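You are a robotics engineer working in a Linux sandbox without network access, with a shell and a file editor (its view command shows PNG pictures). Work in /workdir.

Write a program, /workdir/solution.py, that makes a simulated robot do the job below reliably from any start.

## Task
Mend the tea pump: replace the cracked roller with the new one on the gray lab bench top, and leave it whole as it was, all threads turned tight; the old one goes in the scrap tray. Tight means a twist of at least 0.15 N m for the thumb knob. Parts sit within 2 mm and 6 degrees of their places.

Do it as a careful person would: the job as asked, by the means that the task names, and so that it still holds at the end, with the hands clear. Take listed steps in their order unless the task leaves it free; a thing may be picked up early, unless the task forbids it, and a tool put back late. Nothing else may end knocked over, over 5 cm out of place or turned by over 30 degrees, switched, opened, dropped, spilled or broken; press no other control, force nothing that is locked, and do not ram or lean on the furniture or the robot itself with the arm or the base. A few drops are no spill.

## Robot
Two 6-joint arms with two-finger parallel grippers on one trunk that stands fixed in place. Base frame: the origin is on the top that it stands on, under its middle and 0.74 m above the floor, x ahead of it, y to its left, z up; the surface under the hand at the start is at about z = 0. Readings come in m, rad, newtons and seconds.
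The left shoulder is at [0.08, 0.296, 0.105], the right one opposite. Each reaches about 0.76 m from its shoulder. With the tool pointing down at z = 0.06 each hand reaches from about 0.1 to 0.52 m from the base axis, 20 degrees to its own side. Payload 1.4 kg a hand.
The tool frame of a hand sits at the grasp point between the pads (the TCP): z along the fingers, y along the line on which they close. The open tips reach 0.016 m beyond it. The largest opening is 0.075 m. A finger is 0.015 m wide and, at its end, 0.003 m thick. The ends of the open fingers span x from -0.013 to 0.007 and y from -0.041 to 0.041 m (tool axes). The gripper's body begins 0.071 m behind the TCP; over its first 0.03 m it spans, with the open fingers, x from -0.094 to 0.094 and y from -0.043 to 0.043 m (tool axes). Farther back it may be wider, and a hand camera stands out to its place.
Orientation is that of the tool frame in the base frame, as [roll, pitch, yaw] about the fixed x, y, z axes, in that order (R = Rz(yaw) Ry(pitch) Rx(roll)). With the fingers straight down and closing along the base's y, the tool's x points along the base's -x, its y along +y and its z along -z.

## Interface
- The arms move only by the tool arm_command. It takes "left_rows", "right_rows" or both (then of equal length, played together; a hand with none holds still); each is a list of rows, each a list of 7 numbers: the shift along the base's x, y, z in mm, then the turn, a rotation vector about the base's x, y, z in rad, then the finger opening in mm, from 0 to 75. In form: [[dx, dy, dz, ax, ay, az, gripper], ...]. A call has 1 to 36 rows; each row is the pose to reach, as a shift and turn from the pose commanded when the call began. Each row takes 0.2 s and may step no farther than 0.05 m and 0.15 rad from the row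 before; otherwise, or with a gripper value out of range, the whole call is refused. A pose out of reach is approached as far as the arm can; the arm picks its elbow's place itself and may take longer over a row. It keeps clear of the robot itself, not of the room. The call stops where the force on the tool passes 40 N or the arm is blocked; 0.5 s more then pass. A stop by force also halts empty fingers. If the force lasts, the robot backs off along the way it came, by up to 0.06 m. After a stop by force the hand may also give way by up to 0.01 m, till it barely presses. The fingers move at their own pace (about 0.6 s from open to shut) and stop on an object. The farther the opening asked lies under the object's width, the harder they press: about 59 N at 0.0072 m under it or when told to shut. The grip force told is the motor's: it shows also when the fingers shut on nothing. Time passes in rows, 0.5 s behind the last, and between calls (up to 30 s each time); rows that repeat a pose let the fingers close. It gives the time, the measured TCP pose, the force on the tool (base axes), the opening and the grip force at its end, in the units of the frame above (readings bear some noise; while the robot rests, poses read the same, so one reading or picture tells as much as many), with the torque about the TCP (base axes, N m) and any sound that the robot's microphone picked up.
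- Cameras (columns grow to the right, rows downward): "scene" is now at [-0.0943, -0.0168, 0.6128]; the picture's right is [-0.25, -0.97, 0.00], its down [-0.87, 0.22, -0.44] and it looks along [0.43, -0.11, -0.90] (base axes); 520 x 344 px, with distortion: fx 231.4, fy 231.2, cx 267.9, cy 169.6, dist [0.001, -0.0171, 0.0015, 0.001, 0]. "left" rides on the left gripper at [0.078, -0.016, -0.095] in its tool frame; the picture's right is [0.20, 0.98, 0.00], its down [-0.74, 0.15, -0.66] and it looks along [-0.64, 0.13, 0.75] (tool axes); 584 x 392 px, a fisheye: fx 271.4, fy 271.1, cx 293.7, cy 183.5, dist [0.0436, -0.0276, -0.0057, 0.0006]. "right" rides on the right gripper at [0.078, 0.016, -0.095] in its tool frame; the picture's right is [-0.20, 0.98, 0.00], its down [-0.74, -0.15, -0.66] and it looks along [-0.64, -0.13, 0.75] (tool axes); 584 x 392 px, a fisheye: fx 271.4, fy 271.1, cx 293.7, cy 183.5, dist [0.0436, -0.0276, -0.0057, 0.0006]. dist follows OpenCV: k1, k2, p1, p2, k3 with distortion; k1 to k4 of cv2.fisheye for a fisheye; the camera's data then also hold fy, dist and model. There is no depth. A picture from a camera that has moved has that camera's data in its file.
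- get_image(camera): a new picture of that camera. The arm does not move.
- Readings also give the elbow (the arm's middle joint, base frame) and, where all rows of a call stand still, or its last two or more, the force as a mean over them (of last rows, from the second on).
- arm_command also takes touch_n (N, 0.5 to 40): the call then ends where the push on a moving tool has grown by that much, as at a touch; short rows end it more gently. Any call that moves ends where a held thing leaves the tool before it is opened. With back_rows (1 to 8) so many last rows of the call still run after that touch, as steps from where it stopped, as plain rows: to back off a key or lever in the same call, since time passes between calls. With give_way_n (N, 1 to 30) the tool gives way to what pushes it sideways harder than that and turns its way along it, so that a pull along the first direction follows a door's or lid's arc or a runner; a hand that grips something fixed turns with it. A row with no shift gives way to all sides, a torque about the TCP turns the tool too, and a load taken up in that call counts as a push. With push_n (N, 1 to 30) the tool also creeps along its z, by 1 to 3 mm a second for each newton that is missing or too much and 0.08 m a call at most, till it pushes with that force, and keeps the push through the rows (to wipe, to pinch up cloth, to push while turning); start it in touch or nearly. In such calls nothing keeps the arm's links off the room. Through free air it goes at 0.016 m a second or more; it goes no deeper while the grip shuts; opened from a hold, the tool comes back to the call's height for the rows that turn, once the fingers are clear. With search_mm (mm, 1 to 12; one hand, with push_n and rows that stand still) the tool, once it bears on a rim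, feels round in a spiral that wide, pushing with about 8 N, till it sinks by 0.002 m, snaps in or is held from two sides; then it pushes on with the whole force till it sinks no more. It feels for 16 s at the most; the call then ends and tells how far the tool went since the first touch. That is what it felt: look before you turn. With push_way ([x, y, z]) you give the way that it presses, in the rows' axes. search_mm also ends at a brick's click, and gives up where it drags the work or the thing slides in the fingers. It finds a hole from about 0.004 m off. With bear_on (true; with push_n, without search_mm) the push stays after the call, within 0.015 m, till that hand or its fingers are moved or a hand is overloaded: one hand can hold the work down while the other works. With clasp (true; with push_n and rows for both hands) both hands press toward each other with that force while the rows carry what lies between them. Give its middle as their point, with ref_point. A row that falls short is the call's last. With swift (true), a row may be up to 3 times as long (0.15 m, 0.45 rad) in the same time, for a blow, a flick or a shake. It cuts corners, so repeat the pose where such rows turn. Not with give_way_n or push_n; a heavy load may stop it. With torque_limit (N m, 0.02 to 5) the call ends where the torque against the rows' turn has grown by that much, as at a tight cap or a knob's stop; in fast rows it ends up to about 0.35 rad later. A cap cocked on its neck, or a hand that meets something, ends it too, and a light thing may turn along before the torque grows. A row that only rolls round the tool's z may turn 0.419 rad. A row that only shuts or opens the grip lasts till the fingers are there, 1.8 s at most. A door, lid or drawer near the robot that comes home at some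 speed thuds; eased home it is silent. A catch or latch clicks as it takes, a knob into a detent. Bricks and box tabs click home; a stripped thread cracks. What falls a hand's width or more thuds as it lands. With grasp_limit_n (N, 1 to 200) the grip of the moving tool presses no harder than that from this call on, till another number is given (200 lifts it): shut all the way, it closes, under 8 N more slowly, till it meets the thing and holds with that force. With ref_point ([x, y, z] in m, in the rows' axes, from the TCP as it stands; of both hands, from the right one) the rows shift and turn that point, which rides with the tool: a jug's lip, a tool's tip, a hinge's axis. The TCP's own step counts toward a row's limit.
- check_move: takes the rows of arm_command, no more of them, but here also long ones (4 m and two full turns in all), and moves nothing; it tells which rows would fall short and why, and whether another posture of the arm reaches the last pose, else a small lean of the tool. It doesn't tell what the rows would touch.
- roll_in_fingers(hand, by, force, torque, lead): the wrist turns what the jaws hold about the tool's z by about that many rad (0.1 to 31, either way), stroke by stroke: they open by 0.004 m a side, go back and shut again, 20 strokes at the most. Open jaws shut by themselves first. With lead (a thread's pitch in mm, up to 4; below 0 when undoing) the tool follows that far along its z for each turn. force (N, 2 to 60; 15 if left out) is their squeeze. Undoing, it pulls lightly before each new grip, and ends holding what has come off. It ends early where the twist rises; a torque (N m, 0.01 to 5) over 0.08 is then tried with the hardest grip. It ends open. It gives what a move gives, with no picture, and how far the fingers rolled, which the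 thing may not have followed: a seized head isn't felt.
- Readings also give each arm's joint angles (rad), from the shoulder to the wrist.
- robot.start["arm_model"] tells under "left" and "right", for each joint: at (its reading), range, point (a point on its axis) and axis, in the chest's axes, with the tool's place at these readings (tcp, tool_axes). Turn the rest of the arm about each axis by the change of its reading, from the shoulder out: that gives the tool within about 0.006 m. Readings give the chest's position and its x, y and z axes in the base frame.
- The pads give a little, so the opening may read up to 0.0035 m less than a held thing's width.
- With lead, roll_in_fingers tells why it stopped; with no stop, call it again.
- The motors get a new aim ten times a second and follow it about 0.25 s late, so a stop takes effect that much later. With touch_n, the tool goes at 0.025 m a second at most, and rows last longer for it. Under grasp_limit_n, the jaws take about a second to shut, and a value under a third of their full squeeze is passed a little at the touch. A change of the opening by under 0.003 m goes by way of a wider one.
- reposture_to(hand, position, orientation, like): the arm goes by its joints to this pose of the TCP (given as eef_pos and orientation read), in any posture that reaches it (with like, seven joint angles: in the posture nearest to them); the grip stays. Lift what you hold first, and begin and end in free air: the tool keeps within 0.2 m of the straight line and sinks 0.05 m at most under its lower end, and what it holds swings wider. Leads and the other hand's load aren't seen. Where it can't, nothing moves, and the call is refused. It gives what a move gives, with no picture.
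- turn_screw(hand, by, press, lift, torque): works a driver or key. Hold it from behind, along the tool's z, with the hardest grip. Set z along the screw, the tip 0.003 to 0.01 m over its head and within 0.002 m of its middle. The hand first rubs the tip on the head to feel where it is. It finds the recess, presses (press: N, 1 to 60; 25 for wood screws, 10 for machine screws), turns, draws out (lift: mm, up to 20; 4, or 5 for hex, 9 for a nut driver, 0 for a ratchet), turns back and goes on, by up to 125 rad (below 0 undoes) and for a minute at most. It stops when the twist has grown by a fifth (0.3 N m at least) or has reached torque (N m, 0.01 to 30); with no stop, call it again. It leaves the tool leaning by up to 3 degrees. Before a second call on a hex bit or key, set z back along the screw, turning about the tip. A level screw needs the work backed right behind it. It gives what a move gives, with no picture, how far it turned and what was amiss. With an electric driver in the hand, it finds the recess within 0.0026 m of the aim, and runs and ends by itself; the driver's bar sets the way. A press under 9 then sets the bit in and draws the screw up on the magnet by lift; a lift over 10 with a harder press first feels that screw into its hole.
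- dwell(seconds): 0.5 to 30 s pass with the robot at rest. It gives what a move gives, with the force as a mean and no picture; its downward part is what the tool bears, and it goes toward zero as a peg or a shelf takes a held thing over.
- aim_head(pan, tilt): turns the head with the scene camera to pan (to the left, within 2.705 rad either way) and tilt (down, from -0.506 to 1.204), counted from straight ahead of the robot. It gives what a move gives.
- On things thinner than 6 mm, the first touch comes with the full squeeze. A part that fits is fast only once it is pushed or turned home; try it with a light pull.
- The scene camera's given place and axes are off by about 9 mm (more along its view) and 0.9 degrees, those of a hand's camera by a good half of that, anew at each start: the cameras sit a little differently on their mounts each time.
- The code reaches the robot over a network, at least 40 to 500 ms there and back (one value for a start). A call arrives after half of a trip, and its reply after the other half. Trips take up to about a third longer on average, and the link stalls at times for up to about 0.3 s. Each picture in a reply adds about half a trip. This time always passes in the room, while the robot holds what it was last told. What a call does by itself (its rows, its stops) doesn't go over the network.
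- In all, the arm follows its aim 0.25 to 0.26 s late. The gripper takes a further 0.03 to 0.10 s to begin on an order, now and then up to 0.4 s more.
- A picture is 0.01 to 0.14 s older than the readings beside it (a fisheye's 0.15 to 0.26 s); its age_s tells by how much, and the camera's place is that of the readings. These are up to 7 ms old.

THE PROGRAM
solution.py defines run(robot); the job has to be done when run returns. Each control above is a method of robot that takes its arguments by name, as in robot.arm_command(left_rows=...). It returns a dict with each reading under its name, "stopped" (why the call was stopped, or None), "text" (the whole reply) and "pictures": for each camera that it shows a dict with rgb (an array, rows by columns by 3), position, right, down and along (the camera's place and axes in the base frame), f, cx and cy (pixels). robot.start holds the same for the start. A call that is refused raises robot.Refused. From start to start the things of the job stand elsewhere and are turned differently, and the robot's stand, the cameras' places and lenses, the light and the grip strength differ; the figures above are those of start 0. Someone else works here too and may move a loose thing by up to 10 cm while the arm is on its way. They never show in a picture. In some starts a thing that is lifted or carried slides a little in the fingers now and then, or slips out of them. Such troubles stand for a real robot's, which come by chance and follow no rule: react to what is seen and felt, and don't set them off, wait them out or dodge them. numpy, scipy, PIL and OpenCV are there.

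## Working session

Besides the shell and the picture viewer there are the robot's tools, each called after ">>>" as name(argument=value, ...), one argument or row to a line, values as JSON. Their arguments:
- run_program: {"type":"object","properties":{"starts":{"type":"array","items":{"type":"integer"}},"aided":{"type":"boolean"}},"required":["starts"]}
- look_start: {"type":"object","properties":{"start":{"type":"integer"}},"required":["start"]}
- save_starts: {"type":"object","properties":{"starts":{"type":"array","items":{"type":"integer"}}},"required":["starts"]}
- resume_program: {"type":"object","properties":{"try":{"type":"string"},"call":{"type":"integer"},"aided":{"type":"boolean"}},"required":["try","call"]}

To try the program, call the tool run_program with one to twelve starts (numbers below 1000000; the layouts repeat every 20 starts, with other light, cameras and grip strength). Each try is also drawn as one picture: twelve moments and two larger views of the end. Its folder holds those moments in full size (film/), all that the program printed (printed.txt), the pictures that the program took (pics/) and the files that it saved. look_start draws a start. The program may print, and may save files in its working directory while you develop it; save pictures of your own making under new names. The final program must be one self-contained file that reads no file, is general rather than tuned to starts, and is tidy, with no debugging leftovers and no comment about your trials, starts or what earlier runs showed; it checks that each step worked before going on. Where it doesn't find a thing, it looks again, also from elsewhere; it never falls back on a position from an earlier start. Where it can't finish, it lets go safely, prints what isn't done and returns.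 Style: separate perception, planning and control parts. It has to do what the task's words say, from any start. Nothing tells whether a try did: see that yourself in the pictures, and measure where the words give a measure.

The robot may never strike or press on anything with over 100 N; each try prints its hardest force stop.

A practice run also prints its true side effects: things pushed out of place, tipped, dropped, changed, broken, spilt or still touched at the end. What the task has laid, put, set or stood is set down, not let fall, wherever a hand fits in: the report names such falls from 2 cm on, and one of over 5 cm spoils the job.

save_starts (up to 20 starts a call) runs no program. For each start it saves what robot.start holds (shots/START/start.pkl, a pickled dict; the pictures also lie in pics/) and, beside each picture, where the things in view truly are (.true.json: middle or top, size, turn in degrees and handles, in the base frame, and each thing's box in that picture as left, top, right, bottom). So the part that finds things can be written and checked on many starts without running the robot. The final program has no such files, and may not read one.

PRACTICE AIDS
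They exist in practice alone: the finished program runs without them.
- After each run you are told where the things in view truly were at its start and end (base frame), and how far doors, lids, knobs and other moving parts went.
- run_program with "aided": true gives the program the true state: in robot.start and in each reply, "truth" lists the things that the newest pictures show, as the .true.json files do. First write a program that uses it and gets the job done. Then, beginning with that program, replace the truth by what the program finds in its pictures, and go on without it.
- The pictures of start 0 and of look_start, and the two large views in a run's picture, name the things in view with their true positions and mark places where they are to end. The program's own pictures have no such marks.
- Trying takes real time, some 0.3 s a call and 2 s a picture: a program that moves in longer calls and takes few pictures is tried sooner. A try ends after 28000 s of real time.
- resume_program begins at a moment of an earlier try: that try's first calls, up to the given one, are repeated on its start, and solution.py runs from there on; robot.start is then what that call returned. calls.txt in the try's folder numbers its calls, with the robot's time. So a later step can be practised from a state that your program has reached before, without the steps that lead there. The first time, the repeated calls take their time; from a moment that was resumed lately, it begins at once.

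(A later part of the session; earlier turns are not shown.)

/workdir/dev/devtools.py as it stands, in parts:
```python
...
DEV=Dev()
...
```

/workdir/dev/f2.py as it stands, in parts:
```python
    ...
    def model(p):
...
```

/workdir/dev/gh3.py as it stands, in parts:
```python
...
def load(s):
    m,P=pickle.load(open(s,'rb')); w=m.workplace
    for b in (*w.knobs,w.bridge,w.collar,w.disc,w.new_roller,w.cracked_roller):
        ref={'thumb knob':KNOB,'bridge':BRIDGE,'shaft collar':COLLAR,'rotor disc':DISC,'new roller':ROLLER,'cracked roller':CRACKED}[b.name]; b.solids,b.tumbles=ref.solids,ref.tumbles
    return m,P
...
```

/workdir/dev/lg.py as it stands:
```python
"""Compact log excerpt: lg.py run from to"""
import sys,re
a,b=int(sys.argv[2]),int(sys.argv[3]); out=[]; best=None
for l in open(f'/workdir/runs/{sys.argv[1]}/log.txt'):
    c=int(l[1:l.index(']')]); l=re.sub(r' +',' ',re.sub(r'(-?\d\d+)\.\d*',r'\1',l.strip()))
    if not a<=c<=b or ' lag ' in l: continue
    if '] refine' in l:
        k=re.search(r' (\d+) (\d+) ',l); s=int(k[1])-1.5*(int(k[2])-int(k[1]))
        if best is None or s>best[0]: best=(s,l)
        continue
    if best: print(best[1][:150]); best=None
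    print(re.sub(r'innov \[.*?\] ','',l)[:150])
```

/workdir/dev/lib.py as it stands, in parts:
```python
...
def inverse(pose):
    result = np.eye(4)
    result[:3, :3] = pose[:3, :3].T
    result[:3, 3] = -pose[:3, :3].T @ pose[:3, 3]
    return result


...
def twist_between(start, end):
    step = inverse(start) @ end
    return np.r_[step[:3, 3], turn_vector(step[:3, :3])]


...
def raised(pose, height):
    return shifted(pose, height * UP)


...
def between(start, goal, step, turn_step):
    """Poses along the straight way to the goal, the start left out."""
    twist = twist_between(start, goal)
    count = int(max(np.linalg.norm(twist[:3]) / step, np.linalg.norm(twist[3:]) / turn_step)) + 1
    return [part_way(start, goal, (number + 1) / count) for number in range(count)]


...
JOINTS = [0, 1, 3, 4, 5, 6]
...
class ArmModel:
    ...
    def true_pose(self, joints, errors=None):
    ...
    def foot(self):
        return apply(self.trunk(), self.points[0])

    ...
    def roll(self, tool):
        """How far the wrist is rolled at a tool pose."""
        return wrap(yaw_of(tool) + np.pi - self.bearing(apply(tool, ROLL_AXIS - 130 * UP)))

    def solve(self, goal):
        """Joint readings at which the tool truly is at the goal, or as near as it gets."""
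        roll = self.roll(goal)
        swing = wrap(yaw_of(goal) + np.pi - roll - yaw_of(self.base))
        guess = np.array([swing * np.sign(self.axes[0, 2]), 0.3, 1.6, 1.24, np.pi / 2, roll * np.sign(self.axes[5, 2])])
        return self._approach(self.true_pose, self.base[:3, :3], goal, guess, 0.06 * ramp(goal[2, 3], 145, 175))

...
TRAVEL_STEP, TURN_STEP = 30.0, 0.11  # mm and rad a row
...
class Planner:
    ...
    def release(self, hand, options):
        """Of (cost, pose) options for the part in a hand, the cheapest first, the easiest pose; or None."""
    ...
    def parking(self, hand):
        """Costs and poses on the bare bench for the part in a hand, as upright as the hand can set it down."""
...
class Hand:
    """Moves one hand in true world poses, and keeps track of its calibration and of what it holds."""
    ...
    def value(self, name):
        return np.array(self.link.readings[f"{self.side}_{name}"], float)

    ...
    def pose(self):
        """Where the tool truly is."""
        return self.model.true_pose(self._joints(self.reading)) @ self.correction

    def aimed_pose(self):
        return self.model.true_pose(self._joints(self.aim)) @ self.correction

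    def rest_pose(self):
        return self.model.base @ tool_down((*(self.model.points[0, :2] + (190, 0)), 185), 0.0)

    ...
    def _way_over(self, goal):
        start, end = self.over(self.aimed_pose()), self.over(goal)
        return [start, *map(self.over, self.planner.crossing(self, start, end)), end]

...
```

>>> run_program(
  starts=[140,142,143,145,147,149,152,154,155,156,158,159],
  aided=true,
)

```text
start 140: the program ran to its end; ended at 1434 s after 451 calls; force stops 0; side effects: none; picture: runs/033_start140/film.png
truly, at the start (base frame, m): roller middle [0.278, 0.053, 0.012], turned 44.0 degrees; rotor disc middle [0.285, -0.075, 0.093], turned -90.0 degrees; bearing bridge middle [0.285, -0.075, 0.112], turned -90.0 degrees; thumb knob middle [0.285, -0.019, 0.123], turned -90.0 degrees; thumb knob middle [0.285, -0.131, 0.123], turned -90.0 degrees; cracked roller middle [0.266, -0.075, 0.077], turned -90.0 degrees; scrap tray top [0.22, -0.221, 0.004], turned -118.0 degrees; sample cup middle [0.435, -0.383, 0.049], turned -90.0 degrees; cup lid middle [0.33, -0.377, 0.007], turned -90.0 degrees; sample cup middle [0.435, -0.458, 0.049], turned -90.0 degrees; leaflet middle [0.478, 0.043, 0.133], turned -91.0 degrees; cup lid middle [0.243, -0.377, 0.007], turned -90.0 degrees; scrap tray middle [0.22, -0.221, 0.013], turned -118.0 degrees; sample cup middle [0.435, -0.533, 0.049], turned -90.0 degrees; sample cup middle [0.435, -0.608, 0.049], turned -90.0 degrees; tasting board middle [0.285, -0.595, 0.016], turned -90.0 degrees
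truly, at the end (base frame, m): roller middle [0.266, -0.075, 0.077], turned -91.0 degrees; roller middle [0.295, -0.091, 0.077], turned -90.0 degrees; rotor disc middle [0.285, -0.075, 0.093], turned -90.0 degrees; bearing bridge middle [0.286, -0.075, 0.112], turned -90.0 degrees; shaft collar middle [0.285, -0.075, 0.102], turned -89.0 degrees; thumb knob middle [0.285, -0.019, 0.123], turned -15.0 degrees; thumb knob middle [0.285, -0.131, 0.123], turned 39.0 degrees; cracked roller middle [0.221, -0.221, 0.016], turned -75.0 degrees; scrap tray top [0.22, -0.221, 0.004], turned -118.0 degrees; cup lid middle [0.243, -0.377, 0.007], turned -90.0 degrees; scrap tray middle [0.22, -0.221, 0.013], turned -118.0 degrees; cup lid middle [0.33, -0.377, 0.007], turned -90.0 degrees; sample cup middle [0.435, -0.383, 0.049], turned -90.0 degrees; sample cup middle [0.435, -0.458, 0.049], turned -90.0 degrees; sample cup middle [0.435, -0.533, 0.049], turned -90.0 degrees; tasting board middle [0.285, -0.595, 0.016], turned -90.0 degrees
Setback: the thumb knob left the fingers.
Setback: the shaft collar left the fingers.
Setback: the rotor disc left the fingers.
The pump is mended.

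start 142: the program ran to its end; ended at 512 s after 138 calls; force stops 0; side effects: none; picture: runs/033_start142/film.png
truly, at the start (base frame, m): roller middle [0.297, -0.102, 0.012], turned 107.0 degrees; rotor disc middle [0.185, -0.125, 0.093], turned -90.0 degrees; bearing bridge middle [0.185, -0.125, 0.112], turned -90.0 degrees; thumb knob middle [0.185, -0.069, 0.123], turned -90.0 degrees; thumb knob middle [0.185, -0.181, 0.123], turned -90.0 degrees; cracked roller middle [0.166, -0.125, 0.077], turned -90.0 degrees; scrap tray top [0.231, -0.276, 0.004], turned -81.0 degrees; sample cup middle [0.335, -0.433, 0.049], turned -90.0 degrees; scrap tray middle [0.231, -0.276, 0.013], turned -81.0 degrees; sample cup middle [0.335, -0.508, 0.049], turned -90.0 degrees; cup lid middle [0.23, -0.427, 0.007], turned -90.0 degrees; leaflet middle [0.465, -0.007, 0.133], turned -79.0 degrees; sample cup middle [0.335, -0.583, 0.049], turned -90.0 degrees; cup lid middle [0.143, -0.427, 0.007], turned -90.0 degrees; leaflet middle [0.529, -0.645, 0.133], turned -90.0 degrees; sample cup middle [0.335, -0.658, 0.049], turned -90.0 degrees
truly, at the end (base frame, m): roller middle [0.297, -0.102, 0.012], turned 107.0 degrees; roller middle [0.194, -0.109, 0.077], turned -90.0 degrees; rotor disc middle [0.185, -0.125, 0.093], turned -90.0 degrees; bearing bridge middle [0.185, -0.125, 0.112], turned -90.0 degrees; thumb knob middle [0.217, 0.017, 0.007], turned 8.0 degrees; thumb knob middle [0.151, -0.468, 0.007], turned -147.0 degrees; cracked roller middle [0.166, -0.125, 0.077], turned -90.0 degrees; scrap tray top [0.231, -0.276, 0.004], turned -81.0 degrees; scrap tray middle [0.231, -0.276, 0.013], turned -81.0 degrees; sample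 cup middle [0.335, -0.433, 0.049], turned -90.0 degrees; cup lid middle [0.23, -0.427, 0.007], turned -90.0 degrees; cup lid middle [0.132, -0.39, 0.007], turned -81.0 degrees; sample cup middle [0.335, -0.507, 0.049], turned -90.0 degrees; sample cup middle [0.335, -0.583, 0.049], turned -90.0 degrees; leaflet middle [0.465, -0.007, 0.133], turned -79.0 degrees; tasting board middle [0.185, -0.645, 0.016], turned -90.0 degrees
Setback: the thumb knob left the fingers.
Setback: something is in the way under the thumb knob.
Setback: something is in the way under the thumb knob.
Setback: the way is out of the right hand's reach.
Setback: the way is out of the right hand's reach.
Setback: the way is out of the right hand's reach.
Setback: the way is out of the right hand's reach.
Setback: the way is out of the right hand's reach.
Setback: the way is out of the right hand's reach.
Setback: the way is out of the right hand's reach.
Not done: taking off the thumb knob; taking off the bridge; taking off the shaft collar; taking off the rotor disc; finding the cracked roller; scrapping the cracked roller; fitting the new roller; fitting the rotor disc; fitting the shaft collar; fitting the bridge; fitting the thumb knob; fitting the thumb knob.

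start 143: the program ran to its end; ended at 1755 s after 329 calls; force stops 0; side effects: none; picture: runs/033_start143/film.png
truly, at the start (base frame, m): roller middle [0.143, 0.015, 0.012], turned 63.0 degrees; rotor disc middle [0.285, -0.025, 0.093], turned -90.0 degrees; bearing bridge middle [0.285, -0.025, 0.112], turned -90.0 degrees; thumb knob middle [0.285, 0.031, 0.123], turned -90.0 degrees; thumb knob middle [0.285, -0.081, 0.123], turned -90.0 degrees; cracked roller middle [0.266, -0.025, 0.077], turned -90.0 degrees; scrap tray top [0.4, -0.177, 0.004], turned -92.0 degrees; sample cup middle [0.435, -0.333, 0.049], turned -90.0 degrees; cup lid middle [0.33, -0.327, 0.007], turned -90.0 degrees; sample cup middle [0.435, -0.408, 0.049], turned -90.0 degrees; scrap tray middle [0.4, -0.177, 0.013], turned -92.0 degrees; cup lid middle [0.243, -0.327, 0.007], turned -90.0 degrees; sample cup middle [0.435, -0.483, 0.049], turned -90.0 degrees; sample cup middle [0.435, -0.558, 0.049], turned -90.0 degrees; leaflet middle [0.598, -0.095, 0.133], turned -86.0 degrees; tasting board middle [0.285, -0.545, 0.016], turned -90.0 degrees
truly, at the end (base frame, m): roller middle [0.143, 0.015, 0.012], turned 63.0 degrees; roller middle [0.294, -0.041, 0.077], turned -90.0 degrees; roller middle [0.295, -0.008, 0.077], turned -90.0 degrees; bearing bridge middle [0.174, -0.088, 0.004], turned -90.0 degrees; shaft collar middle [0.19, 0.103, 0.005], turned 152.0 degrees; thumb knob middle [0.3, 0.117, 0.007], turned -40.0 degrees; thumb knob middle [0.269, -0.167, 0.007], turned -95.0 degrees; cracked roller middle [0.266, -0.025, 0.077], turned -90.0 degrees; scrap tray top [0.4, -0.177, 0.004], turned -92.0 degrees; cup lid middle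 [0.243, -0.327, 0.007], turned -90.0 degrees; cup lid middle [0.33, -0.327, 0.007], turned -90.0 degrees; sample cup middle [0.435, -0.333, 0.049], turned -90.0 degrees; sample cup middle [0.435, -0.408, 0.049], turned -90.0 degrees; scrap tray middle [0.4, -0.177, 0.013], turned -92.0 degrees; sample cup middle [0.435, -0.483, 0.049], turned -90.0 degrees; tasting board middle [0.285, -0.545, 0.016], turned -90.0 degrees
Setback: the bridge left the fingers.
Setback: the rotor disc left the fingers.
Setback: the rotor disc is not where it was.
Setback: the rotor disc is not where it was.
Setback: the rotor disc is not where it was.
Setback: the rotor disc is not where it was.
Not done: taking off the rotor disc; finding the cracked roller; scrapping the cracked roller; fitting the new roller; fitting the rotor disc; fitting the shaft collar; fitting the bridge; fitting the thumb knob; fitting the thumb knob.

start 145: the program ran to its end; ended at 1579 s after 558 calls; force stops 0; side effects: none; picture: runs/033_start145/film.png
truly, at the start (base frame, m): roller middle [0.295, 0.165, 0.012], turned 16.0 degrees; rotor disc middle [0.285, 0.025, 0.093], turned -90.0 degrees; bearing bridge middle [0.285, 0.025, 0.112], turned -90.0 degrees; thumb knob middle [0.285, 0.081, 0.123], turned -90.0 degrees; thumb knob middle [0.285, -0.031, 0.123], turned -90.0 degrees; cracked roller middle [0.266, 0.025, 0.077], turned -90.0 degrees; scrap tray top [0.303, -0.175, 0.004], turned -109.0 degrees; sample cup middle [0.435, -0.283, 0.049], turned -90.0 degrees; sample cup middle [0.435, -0.358, 0.049], turned -90.0 degrees; cup lid middle [0.33, -0.277, 0.007], turned -90.0 degrees; sample cup middle [0.435, -0.433, 0.049], turned -90.0 degrees;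 scrap tray middle [0.303, -0.175, 0.013], turned -109.0 degrees; cup lid middle [0.243, -0.277, 0.007], turned -90.0 degrees; sample cup middle [0.435, -0.508, 0.049], turned -90.0 degrees; tasting board middle [0.285, -0.495, 0.016], turned -90.0 degrees; leaflet middle [0.629, -0.495, 0.133], turned -90.0 degrees
truly, at the end (base frame, m): roller middle [0.266, 0.025, 0.077], turned -90.0 degrees; roller middle [0.294, 0.009, 0.077], turned -90.0 degrees; rotor disc middle [0.285, 0.025, 0.093], turned -90.0 degrees; bearing bridge middle [0.284, 0.025, 0.112], turned -90.0 degrees; shaft collar middle [0.285, 0.025, 0.102], turned -81.0 degrees; thumb knob middle [0.285, 0.081, 0.123], turned -99.0 degrees; thumb knob middle [0.285, -0.031, 0.123], turned -61.0 degrees; cracked roller middle [0.304, -0.175, 0.016], turned 150.0 degrees; scrap tray top [0.303, -0.175, 0.004], turned -109.0 degrees; cup lid middle [0.243, -0.277, 0.007], turned -90.0 degrees; cup lid middle [0.33, -0.277, 0.007], turned -90.0 degrees; scrap tray middle [0.303, -0.175, 0.013], turned -109.0 degrees; sample cup middle [0.435, -0.283, 0.049], turned -90.0 degrees; sample cup middle [0.435, -0.358, 0.049], turned -90.0 degrees; tasting board middle [0.285, -0.495, 0.016], turned -90.0 degrees; sample cup middle [0.435, -0.433, 0.049], turned -90.0 degrees
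Setback: the rotor disc left the fingers.
Setback: the shaft collar left the fingers.
Setback: the bridge left the fingers.
Setback: the thumb knob left the fingers.
Setback: the thumb knob left the fingers.
The pump is mended.

start 147: the program ran to its end; ended at 1327 s after 422 calls; force stops 0; side effects: none; picture: runs/033_start147/film.png
truly, at the start (base frame, m): roller middle [0.184, 0.128, 0.012], turned -130.0 degrees; rotor disc middle [0.235, -0.125, 0.093], turned -90.0 degrees; bearing bridge middle [0.235, -0.125, 0.112], turned -90.0 degrees; thumb knob middle [0.235, -0.069, 0.123], turned -90.0 degrees; thumb knob middle [0.235, -0.181, 0.123], turned -90.0 degrees; cracked roller middle [0.216, -0.125, 0.077], turned -90.0 degrees; scrap tray top [0.233, -0.32, 0.004], turned -74.0 degrees; scrap tray middle [0.233, -0.32, 0.013], turned -74.0 degrees; sample cup middle [0.385, -0.433, 0.049], turned -90.0 degrees; cup lid middle [0.28, -0.427, 0.007], turned -90.0 degrees; cup lid middle [0.193, -0.427, 0.007], turned -90.0 degrees; sample cup middle [0.385, -0.508, 0.049], turned -90.0 degrees; leaflet middle [0.484, -0.132, 0.133], turned -98.0 degrees; sample cup middle [0.385, -0.583, 0.049], turned -90.0 degrees; tasting board middle [0.235, -0.645, 0.016], turned -90.0 degrees; sample cup middle [0.385, -0.658, 0.049], turned -90.0 degrees
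truly, at the end (base frame, m): roller middle [0.216, -0.125, 0.077], turned -175.0 degrees; roller middle [0.244, -0.141, 0.077], turned -90.0 degrees; roller middle [0.244, -0.108, 0.077], turned -90.0 degrees; rotor disc middle [0.235, -0.125, 0.093], turned -90.0 degrees; bearing bridge middle [0.235, -0.125, 0.112], turned -90.0 degrees; thumb knob middle [0.235, -0.069, 0.123], turned -41.0 degrees; thumb knob middle [0.235, -0.181, 0.123], turned 116.0 degrees; cracked roller middle [0.234, -0.319, 0.016], turned -60.0 degrees; scrap tray top [0.233, -0.32, 0.004], turned -74.0 degrees; scrap tray middle [0.233, -0.32, 0.013], turned -74.0 degrees; cup lid middle [0.28, -0.427, 0.007], turned -90.0 degrees; cup lid middle [0.193, -0.427, 0.007], turned -90.0 degrees; sample cup middle [0.385, -0.433, 0.049], turned -90.0 degrees; sample cup middle [0.385, -0.508, 0.049], turned -90.0 degrees; leaflet middle [0.484, -0.132, 0.133], turned -98.0 degrees; sample cup middle [0.385, -0.583, 0.049], turned -90.0 degrees
Setback: the thumb knob left the fingers.
Setback: the bridge left the fingers.
The pump is mended.

start 149: the program ran to its end; ended at 1702 s after 489 calls; force stops 0; side effects: none; picture: runs/033_start149/film.png
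truly, at the start (base frame, m): roller middle [0.296, 0.1, 0.012], turned -9.0 degrees; rotor disc middle [0.285, -0.025, 0.093], turned -90.0 degrees; bearing bridge middle [0.285, -0.025, 0.112], turned -90.0 degrees; thumb knob middle [0.285, 0.031, 0.123], turned -90.0 degrees; thumb knob middle [0.285, -0.081, 0.123], turned -90.0 degrees; cracked roller middle [0.266, -0.025, 0.077], turned -90.0 degrees; scrap tray top [0.263, -0.17, 0.004], turned -101.0 degrees; sample cup middle [0.435, -0.333, 0.049], turned -90.0 degrees; cup lid middle [0.33, -0.327, 0.007], turned -90.0 degrees; sample cup middle [0.435, -0.408, 0.049], turned -90.0 degrees; cup lid middle [0.243, -0.327, 0.007], turned -90.0 degrees; sample cup middle [0.435, -0.483, 0.049], turned -90.0 degrees; scrap tray middle [0.263, -0.17, 0.013], turned -101.0 degrees; leaflet middle [0.51, 0.026, 0.133], turned -82.0 degrees; sample cup middle [0.435, -0.558, 0.049], turned -90.0 degrees; tasting board middle [0.285, -0.545, 0.016], turned -90.0 degrees
truly, at the end (base frame, m): roller middle [0.266, -0.025, 0.077], turned 40.0 degrees; roller middle [0.294, -0.042, 0.077], turned -90.0 degrees; roller middle [0.294, -0.009, 0.077], turned -90.0 degrees; rotor disc middle [0.285, -0.025, 0.093], turned -90.0 degrees; bearing bridge middle [0.285, -0.024, 0.112], turned 90.0 degrees; shaft collar middle [0.285, -0.025, 0.102], turned 90.0 degrees; thumb knob middle [0.285, 0.031, 0.123], turned -62.0 degrees; thumb knob middle [0.285, -0.081, 0.123], turned -29.0 degrees; cracked roller middle [0.264, -0.169, 0.016], turned 135.0 degrees; scrap tray top [0.263, -0.17, 0.004], turned -101.0 degrees; cup lid middle [0.243, -0.327, 0.007], turned -90.0 degrees; cup lid middle [0.33, -0.327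, 0.007], turned -90.0 degrees; scrap tray middle [0.263, -0.17, 0.013], turned -101.0 degrees; sample cup middle [0.435, -0.333, 0.049], turned -90.0 degrees; sample cup middle [0.435, -0.408, 0.049], turned -90.0 degrees; sample cup middle [0.435, -0.483, 0.049], turned -90.0 degrees
Setback: the thumb knob left the fingers.
Setback: the bridge left the fingers.
Setback: the new roller left the fingers.
The pump is mended.

start 152: the program ran to its end; ended at 1749 s after 503 calls; force stops 0; side effects: none; picture: runs/033_start152/film.png
truly, at the start (base frame, m): roller middle [0.066, -0.065, 0.012], turned -85.0 degrees; rotor disc middle [0.185, -0.075, 0.093], turned -90.0 degrees; bearing bridge middle [0.185, -0.075, 0.112], turned -90.0 degrees; thumb knob middle [0.185, -0.019, 0.123], turned -90.0 degrees; thumb knob middle [0.185, -0.131, 0.123], turned -90.0 degrees; cracked roller middle [0.166, -0.075, 0.077], turned -90.0 degrees; scrap tray top [0.168, -0.233, 0.004], turned -89.0 degrees; sample cup middle [0.335, -0.383, 0.049], turned -90.0 degrees; sample cup middle [0.335, -0.458, 0.049], turned -90.0 degrees; cup lid middle [0.23, -0.377, 0.007], turned -90.0 degrees; leaflet middle [0.457, 0.074, 0.133], turned -103.0 degrees; sample cup middle [0.335, -0.533, 0.049], turned -90.0 degrees; scrap tray middle [0.168, -0.233, 0.013], turned -89.0 degrees; leaflet middle [0.529, -0.595, 0.133], turned -90.0 degrees; sample cup middle [0.335, -0.608, 0.049], turned -90.0 degrees; tasting board middle [0.185, -0.595, 0.016], turned -90.0 degrees
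truly, at the end (base frame, m): roller middle [0.166, -0.075, 0.077], turned -27.0 degrees; rotor disc middle [0.185, -0.075, 0.093], turned -91.0 degrees; bearing bridge middle [0.185, -0.076, 0.112], turned -90.0 degrees; thumb knob middle [0.221, -0.071, 0.067], turned -72.0 degrees; thumb knob middle [0.185, -0.131, 0.123], turned 92.0 degrees; cracked roller middle [0.169, -0.233, 0.016], turned 105.0 degrees; scrap tray top [0.168, -0.234, 0.004], turned -89.0 degrees; scrap tray middle [0.168, -0.234, 0.013], turned -89.0 degrees; leaflet middle [0.457, 0.074, 0.133], turned -103.0 degrees; cup lid middle [0.143, -0.377, 0.007], turned -90.0 degrees; cup lid middle [0.23, -0.377, 0.007], turned -90.0 degrees; sample cup middle [0.335, -0.383, 0.049], turned -90.0 degrees
Setback: the bridge left the fingers.
Setback: the new roller left the fingers.
Setback: the way is out of the right hand's reach.
Setback: the thumb knob left the fingers.
Setback: no hand gets at the thumb knob.
Setback: the way is out of the right hand's reach.
Setback: the way is out of the right hand's reach.
Setback: the way is out of the right hand's reach.
Setback: the way is out of the right hand's reach.
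Setback: the way is out of the right hand's reach.
Setback: the way is out of the right hand's reach.
Setback: the way is out of the right hand's reach.
Setback: the way is out of the right hand's reach.
Not done: fitting the thumb knob; getting the hands clear.

start 154: the program ran to its end; ended at 1540 s after 589 calls; force stops 0; side effects: none; picture: runs/033_start154/film.png
truly, at the start (base frame, m): roller middle [0.257, 0.162, 0.012], turned -12.0 degrees; rotor disc middle [0.285, -0.025, 0.093], turned -90.0 degrees; bearing bridge middle [0.285, -0.025, 0.112], turned -90.0 degrees; thumb knob middle [0.285, 0.031, 0.123], turned -90.0 degrees; thumb knob middle [0.285, -0.081, 0.123], turned -90.0 degrees; cracked roller middle [0.266, -0.025, 0.077], turned -90.0 degrees; scrap tray top [0.297, -0.218, 0.004], turned -93.0 degrees; sample cup middle [0.435, -0.333, 0.049], turned -90.0 degrees; cup lid middle [0.33, -0.327, 0.007], turned -90.0 degrees; sample cup middle [0.435, -0.408, 0.049], turned -90.0 degrees; scrap tray middle [0.297, -0.218, 0.013], turned -93.0 degrees; cup lid middle [0.243, -0.327, 0.007], turned -90.0 degrees; sample cup middle [0.435, -0.483, 0.049], turned -90.0 degrees; leaflet middle [0.56, 0.106, 0.133], turned -87.0 degrees; sample cup middle [0.435, -0.558, 0.049], turned -90.0 degrees; tasting board middle [0.285, -0.545, 0.016], turned -90.0 degrees
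truly, at the end (base frame, m): roller middle [0.266, -0.025, 0.077], turned 76.0 degrees; roller middle [0.294, -0.042, 0.077], turned -90.0 degrees; roller middle [0.294, -0.009, 0.077], turned -90.0 degrees; rotor disc middle [0.285, -0.025, 0.093], turned 90.0 degrees; bearing bridge middle [0.285, -0.024, 0.112], turned -90.0 degrees; shaft collar middle [0.285, -0.025, 0.102], turned -89.0 degrees; thumb knob middle [0.285, 0.031, 0.123], turned -28.0 degrees; thumb knob middle [0.285, -0.081, 0.123], turned -71.0 degrees; cracked roller middle [0.3, -0.218, 0.016], turned -71.0 degrees; scrap tray top [0.297, -0.218, 0.004], turned -93.0 degrees; cup lid middle [0.243, -0.327, 0.007], turned -90.0 degrees; cup lid middle [0.33, -0.327, 0.007], turned -90.0 degrees; scrap tray middle [0.297, -0.218, 0.013], turned -93.0 degrees; sample cup middle [0.435, -0.333, 0.049], turned -90.0 degrees; sample cup middle [0.435, -0.408, 0.049], turned -90.0 degrees; sample cup middle [0.435, -0.483, 0.049], turned -90.0 degrees
Setback: the shaft collar left the fingers.
Setback: the new roller left the fingers.
Setback: the new roller is not seen to sit in its place.
Setback: the new roller does not go on.
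Setback: the rotor disc left the fingers.
The pump is mended.

start 155: the program ran to its end; ended at 1163 s after 409 calls; force stops 0; side effects: none; picture: runs/033_start155/film.png
truly, at the start (base frame, m): roller middle [0.176, -0.001, 0.012], turned 44.0 degrees; roller middle [0.294, 0.091, 0.077], turned -90.0 degrees; rotor disc middle [0.285, 0.075, 0.093], turned -90.0 degrees; bearing bridge middle [0.285, 0.075, 0.112], turned -90.0 degrees; thumb knob middle [0.285, 0.131, 0.123], turned -90.0 degrees; thumb knob middle [0.285, 0.019, 0.123], turned -90.0 degrees; cracked roller middle [0.266, 0.075, 0.077], turned -90.0 degrees; scrap tray top [0.297, -0.104, 0.004], turned 62.0 degrees; sample cup middle [0.435, -0.308, 0.049], turned -90.0 degrees; sample cup middle [0.435, -0.233, 0.049], turned -90.0 degrees; sample cup middle [0.435, -0.383, 0.049], turned -90.0 degrees; cup lid middle [0.33, -0.227, 0.007], turned -90.0 degrees; sample cup middle [0.435, -0.458, 0.049], turned -90.0 degrees; cup lid middle [0.243, -0.227, 0.007], turned -90.0 degrees; tasting board middle [0.285, -0.445, 0.016], turned -90.0 degrees; scrap tray middle [0.297, -0.104, 0.013], turned 62.0 degrees
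truly, at the end (base frame, m): roller middle [0.295, 0.059, 0.077], turned -90.0 degrees; rotor disc middle [0.285, 0.075, 0.093], turned -89.0 degrees; bearing bridge middle [0.285, 0.074, 0.112], turned -89.0 degrees; thumb knob middle [0.167, 0.524, 0.012], turned 101.0 degrees; thumb knob middle [0.285, 0.019, 0.123], turned -30.0 degrees; cracked roller middle [0.296, -0.103, 0.016], turned -50.0 degrees; scrap tray top [0.297, -0.104, 0.004], turned 62.0 degrees; cup lid middle [0.243, -0.227, 0.007], turned -90.0 degrees; cup lid middle [0.33, -0.227, 0.007], turned -90.0 degrees; tasting board middle [0.285, -0.445, 0.016], turned -90.0 degrees; sample cup middle [0.435, -0.308, 0.049], turned -90.0 degrees; sample cup middle [0.435, -0.383, 0.049], turned -90.0 degrees; sample cup middle [0.435, -0.233, 0.049], turned -90.0 degrees; scrap tray middle [0.297, -0.104, 0.013], turned 62.0 degrees; sample cup middle [0.435, -0.458, 0.049], turned -90.0 degrees; leaflet middle [0.53, 0.19, 0.133], turned -77.0 degrees
Setback: the rotor disc left the fingers.
Setback: the thumb knob left the fingers.
Setback: the way is out of the left hand's reach.
Setback: the way is out of the left hand's reach.
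Setback: the way is out of the left hand's reach.
Setback: the way is out of the left hand's reach.
Setback: the way is out of the left hand's reach.
Setback: the way is out of the left hand's reach.
Setback: the way is out of the left hand's reach.
Setback: the way is out of the left hand's reach.
Setback: the way is out of the left hand's reach.
Not done: fitting the thumb knob.

start 156: the program ran to its end; ended at 1337 s after 457 calls; force stops 0; side effects: none; picture: runs/033_start156/film.png
truly, at the start (base frame, m): roller middle [0.431, 0.157, 0.012], turned -76.0 degrees; rotor disc middle [0.285, 0.075, 0.093], turned -90.0 degrees; bearing bridge middle [0.285, 0.075, 0.112], turned -90.0 degrees; thumb knob middle [0.285, 0.131, 0.123], turned -90.0 degrees; thumb knob middle [0.285, 0.019, 0.123], turned -90.0 degrees; cracked roller middle [0.266, 0.075, 0.077], turned -90.0 degrees; scrap tray top [0.286, -0.071, 0.004], turned -88.0 degrees; sample cup middle [0.435, -0.308, 0.049], turned -90.0 degrees; sample cup middle [0.435, -0.233, 0.049], turned -90.0 degrees; sample cup middle [0.435, -0.383, 0.049], turned -90.0 degrees; cup lid middle [0.33, -0.227, 0.007], turned -90.0 degrees; sample cup middle [0.435, -0.458, 0.049], turned -90.0 degrees; cup lid middle [0.243, -0.227, 0.007], turned -90.0 degrees; tasting board middle [0.285, -0.445, 0.016], turned -90.0 degrees; leaflet middle [0.596, 0.153, 0.133], turned -98.0 degrees; leaflet middle [0.629, -0.445, 0.133], turned -90.0 degrees
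truly, at the end (base frame, m): roller middle [0.266, 0.075, 0.077], turned -46.0 degrees; roller middle [0.294, 0.058, 0.077], turned -90.0 degrees; roller middle [0.294, 0.091, 0.077], turned -90.0 degrees; rotor disc middle [0.285, 0.075, 0.093], turned -89.0 degrees; bearing bridge middle [0.284, 0.075, 0.112], turned -90.0 degrees; thumb knob middle [0.285, 0.131, 0.123], turned 24.0 degrees; thumb knob middle [0.285, 0.019, 0.123], turned 109.0 degrees; cracked roller middle [0.288, -0.071, 0.016], turned -105.0 degrees; scrap tray top [0.286, -0.071, 0.004], turned -88.0 degrees; cup lid middle [0.243, -0.227, 0.007], turned -90.0 degrees; cup lid middle [0.33, -0.227, 0.007], turned -90.0 degrees; sample cup middle [0.435, -0.308, 0.049], turned -90.0 degrees; tasting board middle [0.285, -0.445, 0.016], turned -90.0 degrees; sample cup middle [0.435, -0.233, 0.049], turned -90.0 degrees; sample cup middle [0.435, -0.383, 0.049], turned -90.0 degrees; sample cup middle [0.435, -0.458, 0.049], turned -90.0 degrees
Setback: the thumb knob left the fingers.
Setback: the shaft collar left the fingers.
Setback: the rotor disc left the fingers.
Setback: the bridge left the fingers.
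The pump is mended.

start 158: the program ran to its end; ended at 1622 s after 496 calls; force stops 0; side effects: none; picture: runs/033_start158/film.png
truly, at the start (base frame, m): roller middle [0.28, 0.106, 0.012], turned -137.0 degrees; rotor disc middle [0.285, -0.025, 0.093], turned -90.0 degrees; bearing bridge middle [0.285, -0.025, 0.112], turned -90.0 degrees; thumb knob middle [0.285, 0.031, 0.123], turned -90.0 degrees; thumb knob middle [0.285, -0.081, 0.123], turned -90.0 degrees; cracked roller middle [0.266, -0.025, 0.077], turned -90.0 degrees; scrap tray top [0.284, -0.174, 0.004], turned -113.0 degrees; sample cup middle [0.435, -0.333, 0.049], turned -90.0 degrees; cup lid middle [0.33, -0.327, 0.007], turned -90.0 degrees; sample cup middle [0.435, -0.408, 0.049], turned -90.0 degrees; cup lid middle [0.243, -0.327, 0.007], turned -90.0 degrees; scrap tray middle [0.284, -0.174, 0.013], turned -113.0 degrees; sample cup middle [0.435, -0.483, 0.049], turned -90.0 degrees; sample cup middle [0.435, -0.558, 0.049], turned -90.0 degrees; tasting board middle [0.285, -0.545, 0.016], turned -90.0 degrees; leaflet middle [0.579, -0.054, 0.133], turned -99.0 degrees
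truly, at the end (base frame, m): roller middle [0.266, -0.025, 0.077], turned -152.0 degrees; roller middle [0.294, -0.041, 0.077], turned -90.0 degrees; roller middle [0.294, -0.008, 0.077], turned -90.0 degrees; rotor disc middle [0.285, -0.025, 0.093], turned -90.0 degrees; bearing bridge middle [0.285, -0.025, 0.112], turned -90.0 degrees; shaft collar middle [0.285, -0.025, 0.102], turned -109.0 degrees; thumb knob middle [0.285, 0.031, 0.123], turned -49.0 degrees; thumb knob middle [0.285, -0.081, 0.123], turned -100.0 degrees; cracked roller middle [0.285, -0.173, 0.016], turned 150.0 degrees; scrap tray top [0.284, -0.174, 0.004], turned -113.0 degrees; cup lid middle [0.243, -0.327, 0.007], turned -90.0 degrees; cup lid middle [0.33, -0.327, 0.007], turned -90.0 degrees; scrap tray middle [0.284, -0.174, 0.013], turned -113.0 degrees; sample cup middle [0.435, -0.333, 0.049], turned -90.0 degrees; sample cup middle [0.435, -0.408, 0.049], turned -90.0 degrees; sample cup middle [0.435, -0.483, 0.049], turned -90.0 degrees
Setback: the thumb knob left the fingers.
Setback: the turning was stopped: stopped in row 12 (right hand): the held thing left the tool; the commanded pose is now the measured one.
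Setback: the thumb knob left the fingers.
Setback: the rotor disc left the fingers.
The pump is mended.

start 159: the program ran to its end; ended at 1919 s after 591 calls; force stops 0; side effects: none; picture: runs/033_start159/film.png
truly, at the start (base frame, m): roller middle [0.156, 0.099, 0.012], turned -159.0 degrees; rotor disc middle [0.285, 0.075, 0.093], turned -90.0 degrees; bearing bridge middle [0.285, 0.075, 0.112], turned -90.0 degrees; thumb knob middle [0.285, 0.131, 0.123], turned -90.0 degrees; thumb knob middle [0.285, 0.019, 0.123], turned -90.0 degrees; cracked roller middle [0.266, 0.075, 0.077], turned -90.0 degrees; scrap tray top [0.224, -0.09, 0.004], turned 59.0 degrees; sample cup middle [0.435, -0.308, 0.049], turned -90.0 degrees; sample cup middle [0.435, -0.233, 0.049], turned -90.0 degrees; sample cup middle [0.435, -0.383, 0.049], turned -90.0 degrees; cup lid middle [0.33, -0.227, 0.007], turned -90.0 degrees; sample cup middle [0.435, -0.458, 0.049], turned -90.0 degrees; cup lid middle [0.243, -0.227, 0.007], turned -90.0 degrees; tasting board middle [0.285, -0.445, 0.016], turned -90.0 degrees; leaflet middle [0.629, -0.445, 0.133], turned -90.0 degrees; reusable straw middle [0.445, -0.558, 0.055], turned -90.0 degrees
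truly, at the end (base frame, m): roller middle [0.266, 0.075, 0.077], turned 155.0 degrees; roller middle [0.295, 0.058, 0.077], turned -87.0 degrees; roller middle [0.295, 0.091, 0.077], turned -90.0 degrees; rotor disc middle [0.285, 0.074, 0.093], turned -90.0 degrees; bearing bridge middle [0.285, 0.075, 0.112], turned -90.0 degrees; thumb knob middle [0.251, 0.122, 0.067], turned -56.0 degrees; thumb knob middle [0.285, 0.019, 0.123], turned -47.0 degrees; cracked roller middle [0.224, -0.09, 0.016], turned 72.0 degrees; scrap tray top [0.224, -0.09, 0.004], turned 59.0 degrees; cup lid middle [0.243, -0.227, 0.007], turned -90.0 degrees; cup lid middle [0.33, -0.227, 0.007], turned -90.0 degrees; tasting board middle [0.285, -0.445, 0.016], turned -90.0 degrees; sample cup middle [0.435, -0.308, 0.049], turned -90.0 degrees; sample cup middle [0.435, -0.233, 0.049], turned -90.0 degrees; sample cup middle [0.435, -0.383, 0.049], turned -90.0 degrees; scrap tray middle [0.224, -0.09, 0.013], turned 59.0 degrees
Setback: the cracked roller left the fingers.
Setback: the new roller left the fingers.
Setback: the shaft collar left the fingers.
Setback: the thumb knob left the fingers.
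Setback: no hand gets at the thumb knob.
Setback: no hand gets at the thumb knob.
Setback: no hand gets at the thumb knob.
Setback: no hand gets at the thumb knob.
Not done: fitting the thumb knob.
```

```bash
cd /workdir/dev; for r in 142 152 155 143 159; do echo == $r; grep -n "MISHAP\|DROP" ../runs/033_start$r/log.txt | cut -d: -f2- | cut -c1-90 | uniq -f1 ; done; python lg.py 033_start155 385 409 | tail -32
```

```text
== 142
[89] DROP thumb knob [-30.81 159.58 142.81]
[90] MISHAP the thumb knob left the fingers
[109] MISHAP something is in the way under the thumb knob
[120] MISHAP the way is out of the right hand's reach
== 152
[98] DROP bridge [ 141.02 -119.08  144.51]
[99] MISHAP the bridge left the fingers
[223] DROP new roller [-118.84    9.64  144.53]
[224] MISHAP the new roller left the fingers
[234] MISHAP the way is out of the right hand's reach
[435] DROP thumb knob [ 15.01  13.71 141.58]
[436] MISHAP the thumb knob left the fingers
[469] MISHAP no hand gets at the thumb knob
[477] MISHAP the way is out of the right hand's reach
== 155
[145] DROP rotor disc [  0.51   0.65 143.88]
[146] MISHAP the rotor disc left the fingers
[356] DROP thumb knob [  0.44  55.55 141.62]
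[357] MISHAP the thumb knob left the fingers
[379] MISHAP the way is out of the left hand's reach
== 143
[104] DROP bridge [-111.68  -64.34  141.11]
[105] MISHAP the bridge left the fingers
[165] DROP rotor disc [-15.85  23.45 141.44]
[166] MISHAP the rotor disc left the fingers
[206] MISHAP the rotor disc is not where it was
== 159
[170] DROP cracked roller [-75.45 -76.23 143.17]
[171] MISHAP the cracked roller left the fingers
[282] DROP new roller [-76.91  20.   141.8 ]
[283] MISHAP the new roller left the fingers
[390] DROP shaft collar [-43.42  19.06 141.9 ]
[391] MISHAP the shaft collar left the fingers
[571] DROP thumb knob [-34.59  48.4  142.18]
[572] MISHAP the thumb knob left the fingers
[576] MISHAP no hand gets at the thumb knob
[385] MISHAP the way is out of the left hand's reach
[387] look left 0 0 at [-122 445 165]
[387] hold 33 43 [-0.14 -0.71 0.53 -0.17 -0.07 -0.07] [-107 448 154 72 -62 -60] TRUE [-120 446 152] 101 90
[388] TEXT check_move every row is in reach
[388] release [-128 46 1.19 -0.41 -15 -179] 3.59
[388] MISHAP the way is out of the left hand's reach
[390] look left 0 0 at [-122 445 166]
[390] hold 34 43 [-0.16 -0.69 0.55 -0.13 -0.09 -0.09] [-107 448 154 72 -62 -60] TRUE [-120 446 152] 101 90
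[391] TEXT check_move every row is in reach
[391] release [-128 46 1.2 -0.44 -15 -179] 3.59
[391] MISHAP the way is out of the left hand's reach
[393] look left 0 0 at [-122 445 165]
[393] hold 36 43 [-0.16 -0.71 0.52 -0.16 -0.1 -0.09] [-107 448 154 72 -62 -60] TRUE [-120 446 153] 101 90
[394] TEXT check_move every row is in reach
[394] release [-128 46 1.2 -0.45 -15 -179] 3.59
[394] MISHAP the way is out of the left hand's reach
[396] look left 0 0 at [-122 446 166]
[396] hold 34 43 [-0.14 -0.69 0.54 -0.16 -0.09 -0.08] [-107 448 154 72 -62 -60] TRUE [-120 447 153] 101 90
[397] TEXT check_move every row is in reach
[397] release [-128 46 1.2 -0.44 -15 -179] 3.59
[397] MISHAP the way is out of the left hand's reach
[399] look left 0 0 at [-122 447 167 ]
[399] hold 35 43 [-0.14 -0.69 0.55 -0.15 -0.08 -0.07] [-107 450 156 71 -62 -60 ] TRUE [-119 448 154] 102 90
[400] TEXT check_move every row is in reach
[400] release [-128 46 1.2 -0.42 -15 -179] 3.59
[400] MISHAP the way is out of the left hand's reach
[402] look left 0 0 at [-122 448 168]
[402] hold 33 43 [-0.15 -0.7 0.56 -0.11 -0.09 -0.08] [-107 451 157 71 -62 -60] TRUE [-119 449 155] 101 90
[403] TEXT check_move every row is in reach
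[403] release [-128 46 1.2 -0.44 -15 -179] 3.59
[403] MISHAP the way is out of the left hand's reach
[403] ===== fitting the thumb knob ['fitting the thumb knob'] 1139 cpu 97
```

```bash
cd /workdir/dev; cat > oor.py <<'E'
from lib import *
import pickle,sys,traceback
DEV.quiet=True; Hand.may_go=lambda s,g:True
def check(h,poses,tag):
    bad=[]
    for i,p in enumerate(poses):
        j=h.model.solve(p@inverse(h.correction)); t=twist_between(p,h.model.true_pose(j)@h.correction)
        if np.linalg.norm(t[:3])>10 or np.linalg.norm(t[3:])>0.3: bad.append((i,p,j,t))
    print(tag,h.side,'foot',h.model.foot()[:2],len(poses),'bad',[b[0] for b in bad])
    for i,p,j,t in bad[:1]+bad[len(bad)//2:][:1]: print('   ',i,p[:3,3],'z',p[:3,2],'roll',round(h.model.roll(p),2),'j',j,'miss',t)
def way(h,goal):
    goals=[*h._way_over(goal),goal]; return [x for a,b in zip((h.aimed_pose(),*goals),goals) for x in between(a,b,30,TURN_STEP)]
if __name__=='__main__':
  for run,c in (('155',379),('142',120),('152',234),('152',477)):
    m,P=pickle.load(open(f'../runs/033_start{run}/st/{c:04d}_mishap.pkl','rb')); w=m.workplace
    if run=='155': print(m.hands[0].model.low,m.hands[0].model.high)
    for h in m.hands:
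        if h.resting: continue
        print(run,c,h.side,h.load and h.load.name,h.pose()[:3,3],h.pose()[:3,2],h.value('joint angles')[JOINTS])
        if h.load: q=m.planner.release(h,m.planner.parking(h)); check(h,way(h,raised(q,50)@inverse(h.hold)),'park')
        else: check(h,way(h,h.rest_pose()),'rest')
E
python oor.py; python lg.py 033_start152 224 240 | cut -c1-130; python lg.py 033_start152 465 478| cut -c1-130
```

```text
[-2.55 -1.51  0.06 -1.51  0.06 -2.03] [2.99 2.03 3.02 1.51 3.08 2.03]
155 379 left thumb knob [-123.48  445.29   58.55] [ 0.65  0.11 -0.75] [-1.5  -0.26  2.36  0.78  0.86 -1.19]
park left foot [-215.64  222.65] 50 bad [20, 21, 22, 23, 24, 25, 26, 27, 28, 29, 30, 31, 32, 33, 34, 35, 36, 37, 38, 39, 40, 41, 42, 43, 44, 45, 46]
    20 [-143.85  294.38  167.39] z [ 0.15 -0.09 -0.98] roll -1.13 j [-0.63 -0.85  2.12  1.46  1.36 -1.03] miss [-9.53  1.95 -1.7  -0.26 -0.17 -0.02]
    33 [-137.66  164.66  164.31] z [-0.12  0.25 -0.96] roll -0.26 j [ 1.05 -0.64  2.06  1.47  1.82  0.01] miss [ -9.39   7.17 -12.94  -0.3   -0.49  -0.08]
142 120 right thumb knob [ -21.59 -335.25  163.78] [-0.34 -0.28 -0.9 ] [-0.54 -0.13  1.93  1.48  2.   -0.53]
park right foot [-115.42 -171.96] 26 bad [4, 5, 6, 7, 8, 9, 10, 11, 12, 13, 14]
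    4 [ -10.57 -262.52  165.93] z [-0.42 -0.19 -0.89] roll 0.24 j [-0.26 -0.41  2.02  1.46  1.86 -0.23] miss [-0.29 -0.12  0.34  0.08 -0.38  0.03]
    9 [   8.67 -139.7   165.29] z [-0.51 -0.01 -0.86] roll -0.37 j [-0.05 -0.42  1.99  1.47  1.34  0.19] miss [-2.97  2.85 -5.92 -0.34 -0.56 -0.07]
152 234 right None [-115.24  -52.22  170.36] [-0.01  0.03 -1.  ] [ 1.75 -0.27  1.85  1.46  1.57 -0.76]
rest right foot [-110.57 -227.76] 34 bad [13, 14, 15, 16, 17, 18, 19, 20, 21]
    13 [ -55.61 -142.07  175.33] z [ 0.01  0.01 -1.  ] roll 0.42 j [ 1.32 -0.71  2.04  1.45  1.74 -0.3 ] miss [-3.2  -5.81 -4.39  0.23 -0.22  0.02]
    17 [ -33.35 -169.46  177.48] z [ 0.01  0.01 -1.  ] roll 0.42 j [ 1.02 -0.75  2.04  1.45  1.78 -0.26] miss [-5.78 -8.48 -7.37  0.27 -0.26  0.01]
152 477 right None [-173.51  -61.27  169.94] [-0.01  0.02 -1.  ] [ 1.74 -0.26  1.84  1.46  1.56  0.7 ]
rest right foot [-110.3  -226.85] 20 bad [8, 9, 10, 11, 12]
    8 [ -91.73 -123.54  175.36] z [-0.    0.02 -1.  ] roll -0.51 j [ 1.23 -0.71  2.04  1.45  1.66  0.54] miss [-4.49 -1.63 -1.53 -0.07 -0.29 -0.01]
    10 [ -57.67 -148.12  177.5 ] z [-0.    0.01 -1.  ] roll -0.31 j [ 0.95 -0.75  2.03  1.45  1.72  0.39] miss [-9.57 -3.84 -5.36  0.   -0.38 -0.01]
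[224] MISHAP the new roller left the fingers
[230] look right 158 273 at [-115 -52 170]
[230] refine new roller 65 85 0.62 [-116 8.47 11] 0.02 0.02 TRUE [-118 8. 12] -85 0
[232] look right 204 211 at [-115 -52 170]
[232] refine new roller 68 85 0.69 [-117 8.36 12] 0.01 0.02 TRUE [-118 8. 12] -85 0
[233] TEXT check_move left hand would fall short: row 7, 8, 9, 10, 11 (row 7: the arm would meet the other arm; short by 0.051 m a
[234] TEXT check_move left hand would fall short: row 8, 9, 10, 11, 12 (row 8: the arm would meet the other arm; short by 0.039 m 
[234] plan new roller ('left', 255, 8, (0, 0)) 13
[234] MISHAP the way is out of the right hand's reach
[238] look right 151 270 at [-115 -53 169]
[238] refine new roller 67 85 0.5 [-117 8.44 12] 0.01 0.02 TRUE [-118 8. 12] -85 0
[239] TEXT check_move left hand would fall short: row 7, 8, 9, 10, 11 (row 7: the arm would meet the other arm; short by 0.138 m a
[240] TEXT check_move left hand would fall short: row 7, 8, 9, 10, 11 (row 7: the arm would meet the other arm; short by 0.056 m a
[240] plan new roller ('left', 30, 8, (0, 0)) 14
[465] look right 200 274 at [-103 -58 170]
[465] refine thumb knob 23 40 0.0 [-105 -132 11 ] 178 90 TRUE [ 0. -56 123] 92 0
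[467] look right 153 158 at [ 87 -115 169]
[467] refine thumb knob 19 35 0.0 [37 -0.6 85] -0.97 90 TRUE [36 4. 67] -72 2
[469] look right 76 76 at [ 87 -115 170]
[469] refine thumb knob 10 10 0.0 [38 6.94 75] -61 85 TRUE [36 4. 67] -72 2
[469] plan thumb knob None inf
[469] MISHAP no hand gets at the thumb knob
[473] look right 174 282 at [-167 -79 168]
[473] refine thumb knob 32 51 0.0 [-177 226 8.68] 120 95 TRUE [36 4. 67] -72 2
[475] look right 89 100 at [-166 -77 170]
[475] refine thumb knob 33 49 0.0 [-358 -37 15] -177 74 TRUE [ 0. -56 123] 92 0
[477] look right 202 232 at [-173 -61 169]
[477] refine thumb knob 21 29 0.0 [-140 144 13 ] 116 92 TRUE [36 4. 67] -72 2
[477] MISHAP the way is out of the right hand's reach
```

```bash
cd /workdir/dev; python lg.py 033_start142 90 121 | cut -c1-140 | grep -v "settled\|check_move"; python - <<'E'
from lib import *
import pickle
m,P=pickle.load(open('../runs/033_start142/st/0109_mishap.pkl','rb')); w=m.workplace
im=np.dstack([w.bare*255,w.known*255,w.clutter]).astype(np.uint8).transpose(1,0,2)[::-1,::-1]
import glob
s=cv2.imread(sorted(glob.glob('../runs/033_start142/pics/*scene.png'))[-1])
cv2.imwrite('/tmp/a.png',np.hstack([cv2.resize(im,(562,562),interpolation=0),cv2.resize(s,(850,562))]))
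E
```

```text
[90] MISHAP the thumb knob left the fingers
[94] look right 72 72 at [-31 160 166]
[94] refine thumb knob 68 68 0.0 [-23 193 6.72] -0.03 179 TRUE [-24 193 7.] 10 180
[94] plan thumb knob ('right', 180, 42, (0, 0)) -3.7
[96] look right 13 17 at [-16 189 79]
[96] refine thumb knob 53 57 0.0 [-24 194 7.56] -29 179 TRUE [-24 193 7.] 10 180
[98] look right 25 31 at [-16 190 38 ]
[98] refine thumb knob 50 57 0.0 [-24 194 7.67] -29 179 TRUE [-24 193 7.] 10 180
[100] look right 19 31 at [-17 190 18]
[100] refine thumb knob 48 48 0.0 [-23 194 7.99] -29 179 TRUE [-24 193 7.] 10 180
[101] took thumb knob 22 [ 0.41 0. -1.27]
[103] look right 25 28 at [-18 189 50]
[103] hold 27 27 [-0.55 0.02 -0.78 0.12 -0.07 -0.11] [-24 192 46 173 -46 -0.3 ] TRUE [-24 192 38] 10 180
[103] release [ 179 -165 14 -51 -89 -43] 21
[106] look right 57 58 at [ 180 -168 73]
[106] hold 27 27 [-0.53 -0.02 -0.71 0.18 0.03 -0.16] [ 179 -166 65 -52 -90 -44] TRUE [ 176 -161 63] -163 101
[107] TEXT arm_command the right forearm leant on something, up to 7 N
[108] look right 45 45 at [ 182 -167 37]
[108] hold 27 27 [-0.52 -0.02 -0.71 0.16 -0.01 -0.14] [ 181 -166 29 -51 -90 -43] TRUE [ 178 -160 27] -163 101
[109] TEXT arm_command the right forearm leant on something, up to 13 N
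[109] down 1.0 [ 181 -165 27] [ 0.6 -0.3 4.8]
[109] down 4.0 [ 181 -165 27] [ 0.6 -0.3 4.8]
[109] MISHAP something is in the way under the thumb knob
[110] TEXT arm_command the right forearm leant on something, up to 12 N
[111] look right 86 113 at [ 182 -165 164]
[111] hold 27 27 [-0.56 -0. -0.72 0.17 -0.01 -0.14] [ 184 -164 156 -58 -103 -55 ] TRUE [ 183 -157 151] -177 111
[113] release [ -25 -336 14 0.1 -100 -0.08] 23
[115] look right 17 17 at [ -22 -334 73]
[115] hold 23 27 [-0.49 -0.06 -0.68 0.02 -0.07 -0.02] [ -25 -334 65 -0.05 -99 0.35] TRUE [ -31 -333 63] -100 100
[117] look right 0 0 at [ -19 -337 41]
[117] hold 23 27 [-0.47 -0.07 -0.67 -0.01 -0.08 0. ] [ -22 -337 34 -0.5 -100 0.57] TRUE [ -28 -335 33] -101 100
[118] TEXT arm_command the right forearm leant on something, up to 5 N
[118] down 1.0 [ -23 -337 32] [ 3. 4. 21]
[118] down 4.0 [ -23 -337 32] [ 3. 4. 21]
[118] MISHAP something is in the way under the thumb knob
[119] TEXT arm_command the right forearm leant on something, up to 4 N
[120] look right 44 49 at [ -21 -335 163]
[120] hold 26 27 [-0.5 -0.06 -0.67 0.15 0.01 -0.13] [ -21 -337 156 -2.5 -115 19] TRUE [ -26 -339 151] -119 115
[120] release [101 124 14 -26 -97 -21] 26
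[120] MISHAP the way is out of the right hand's reach
```

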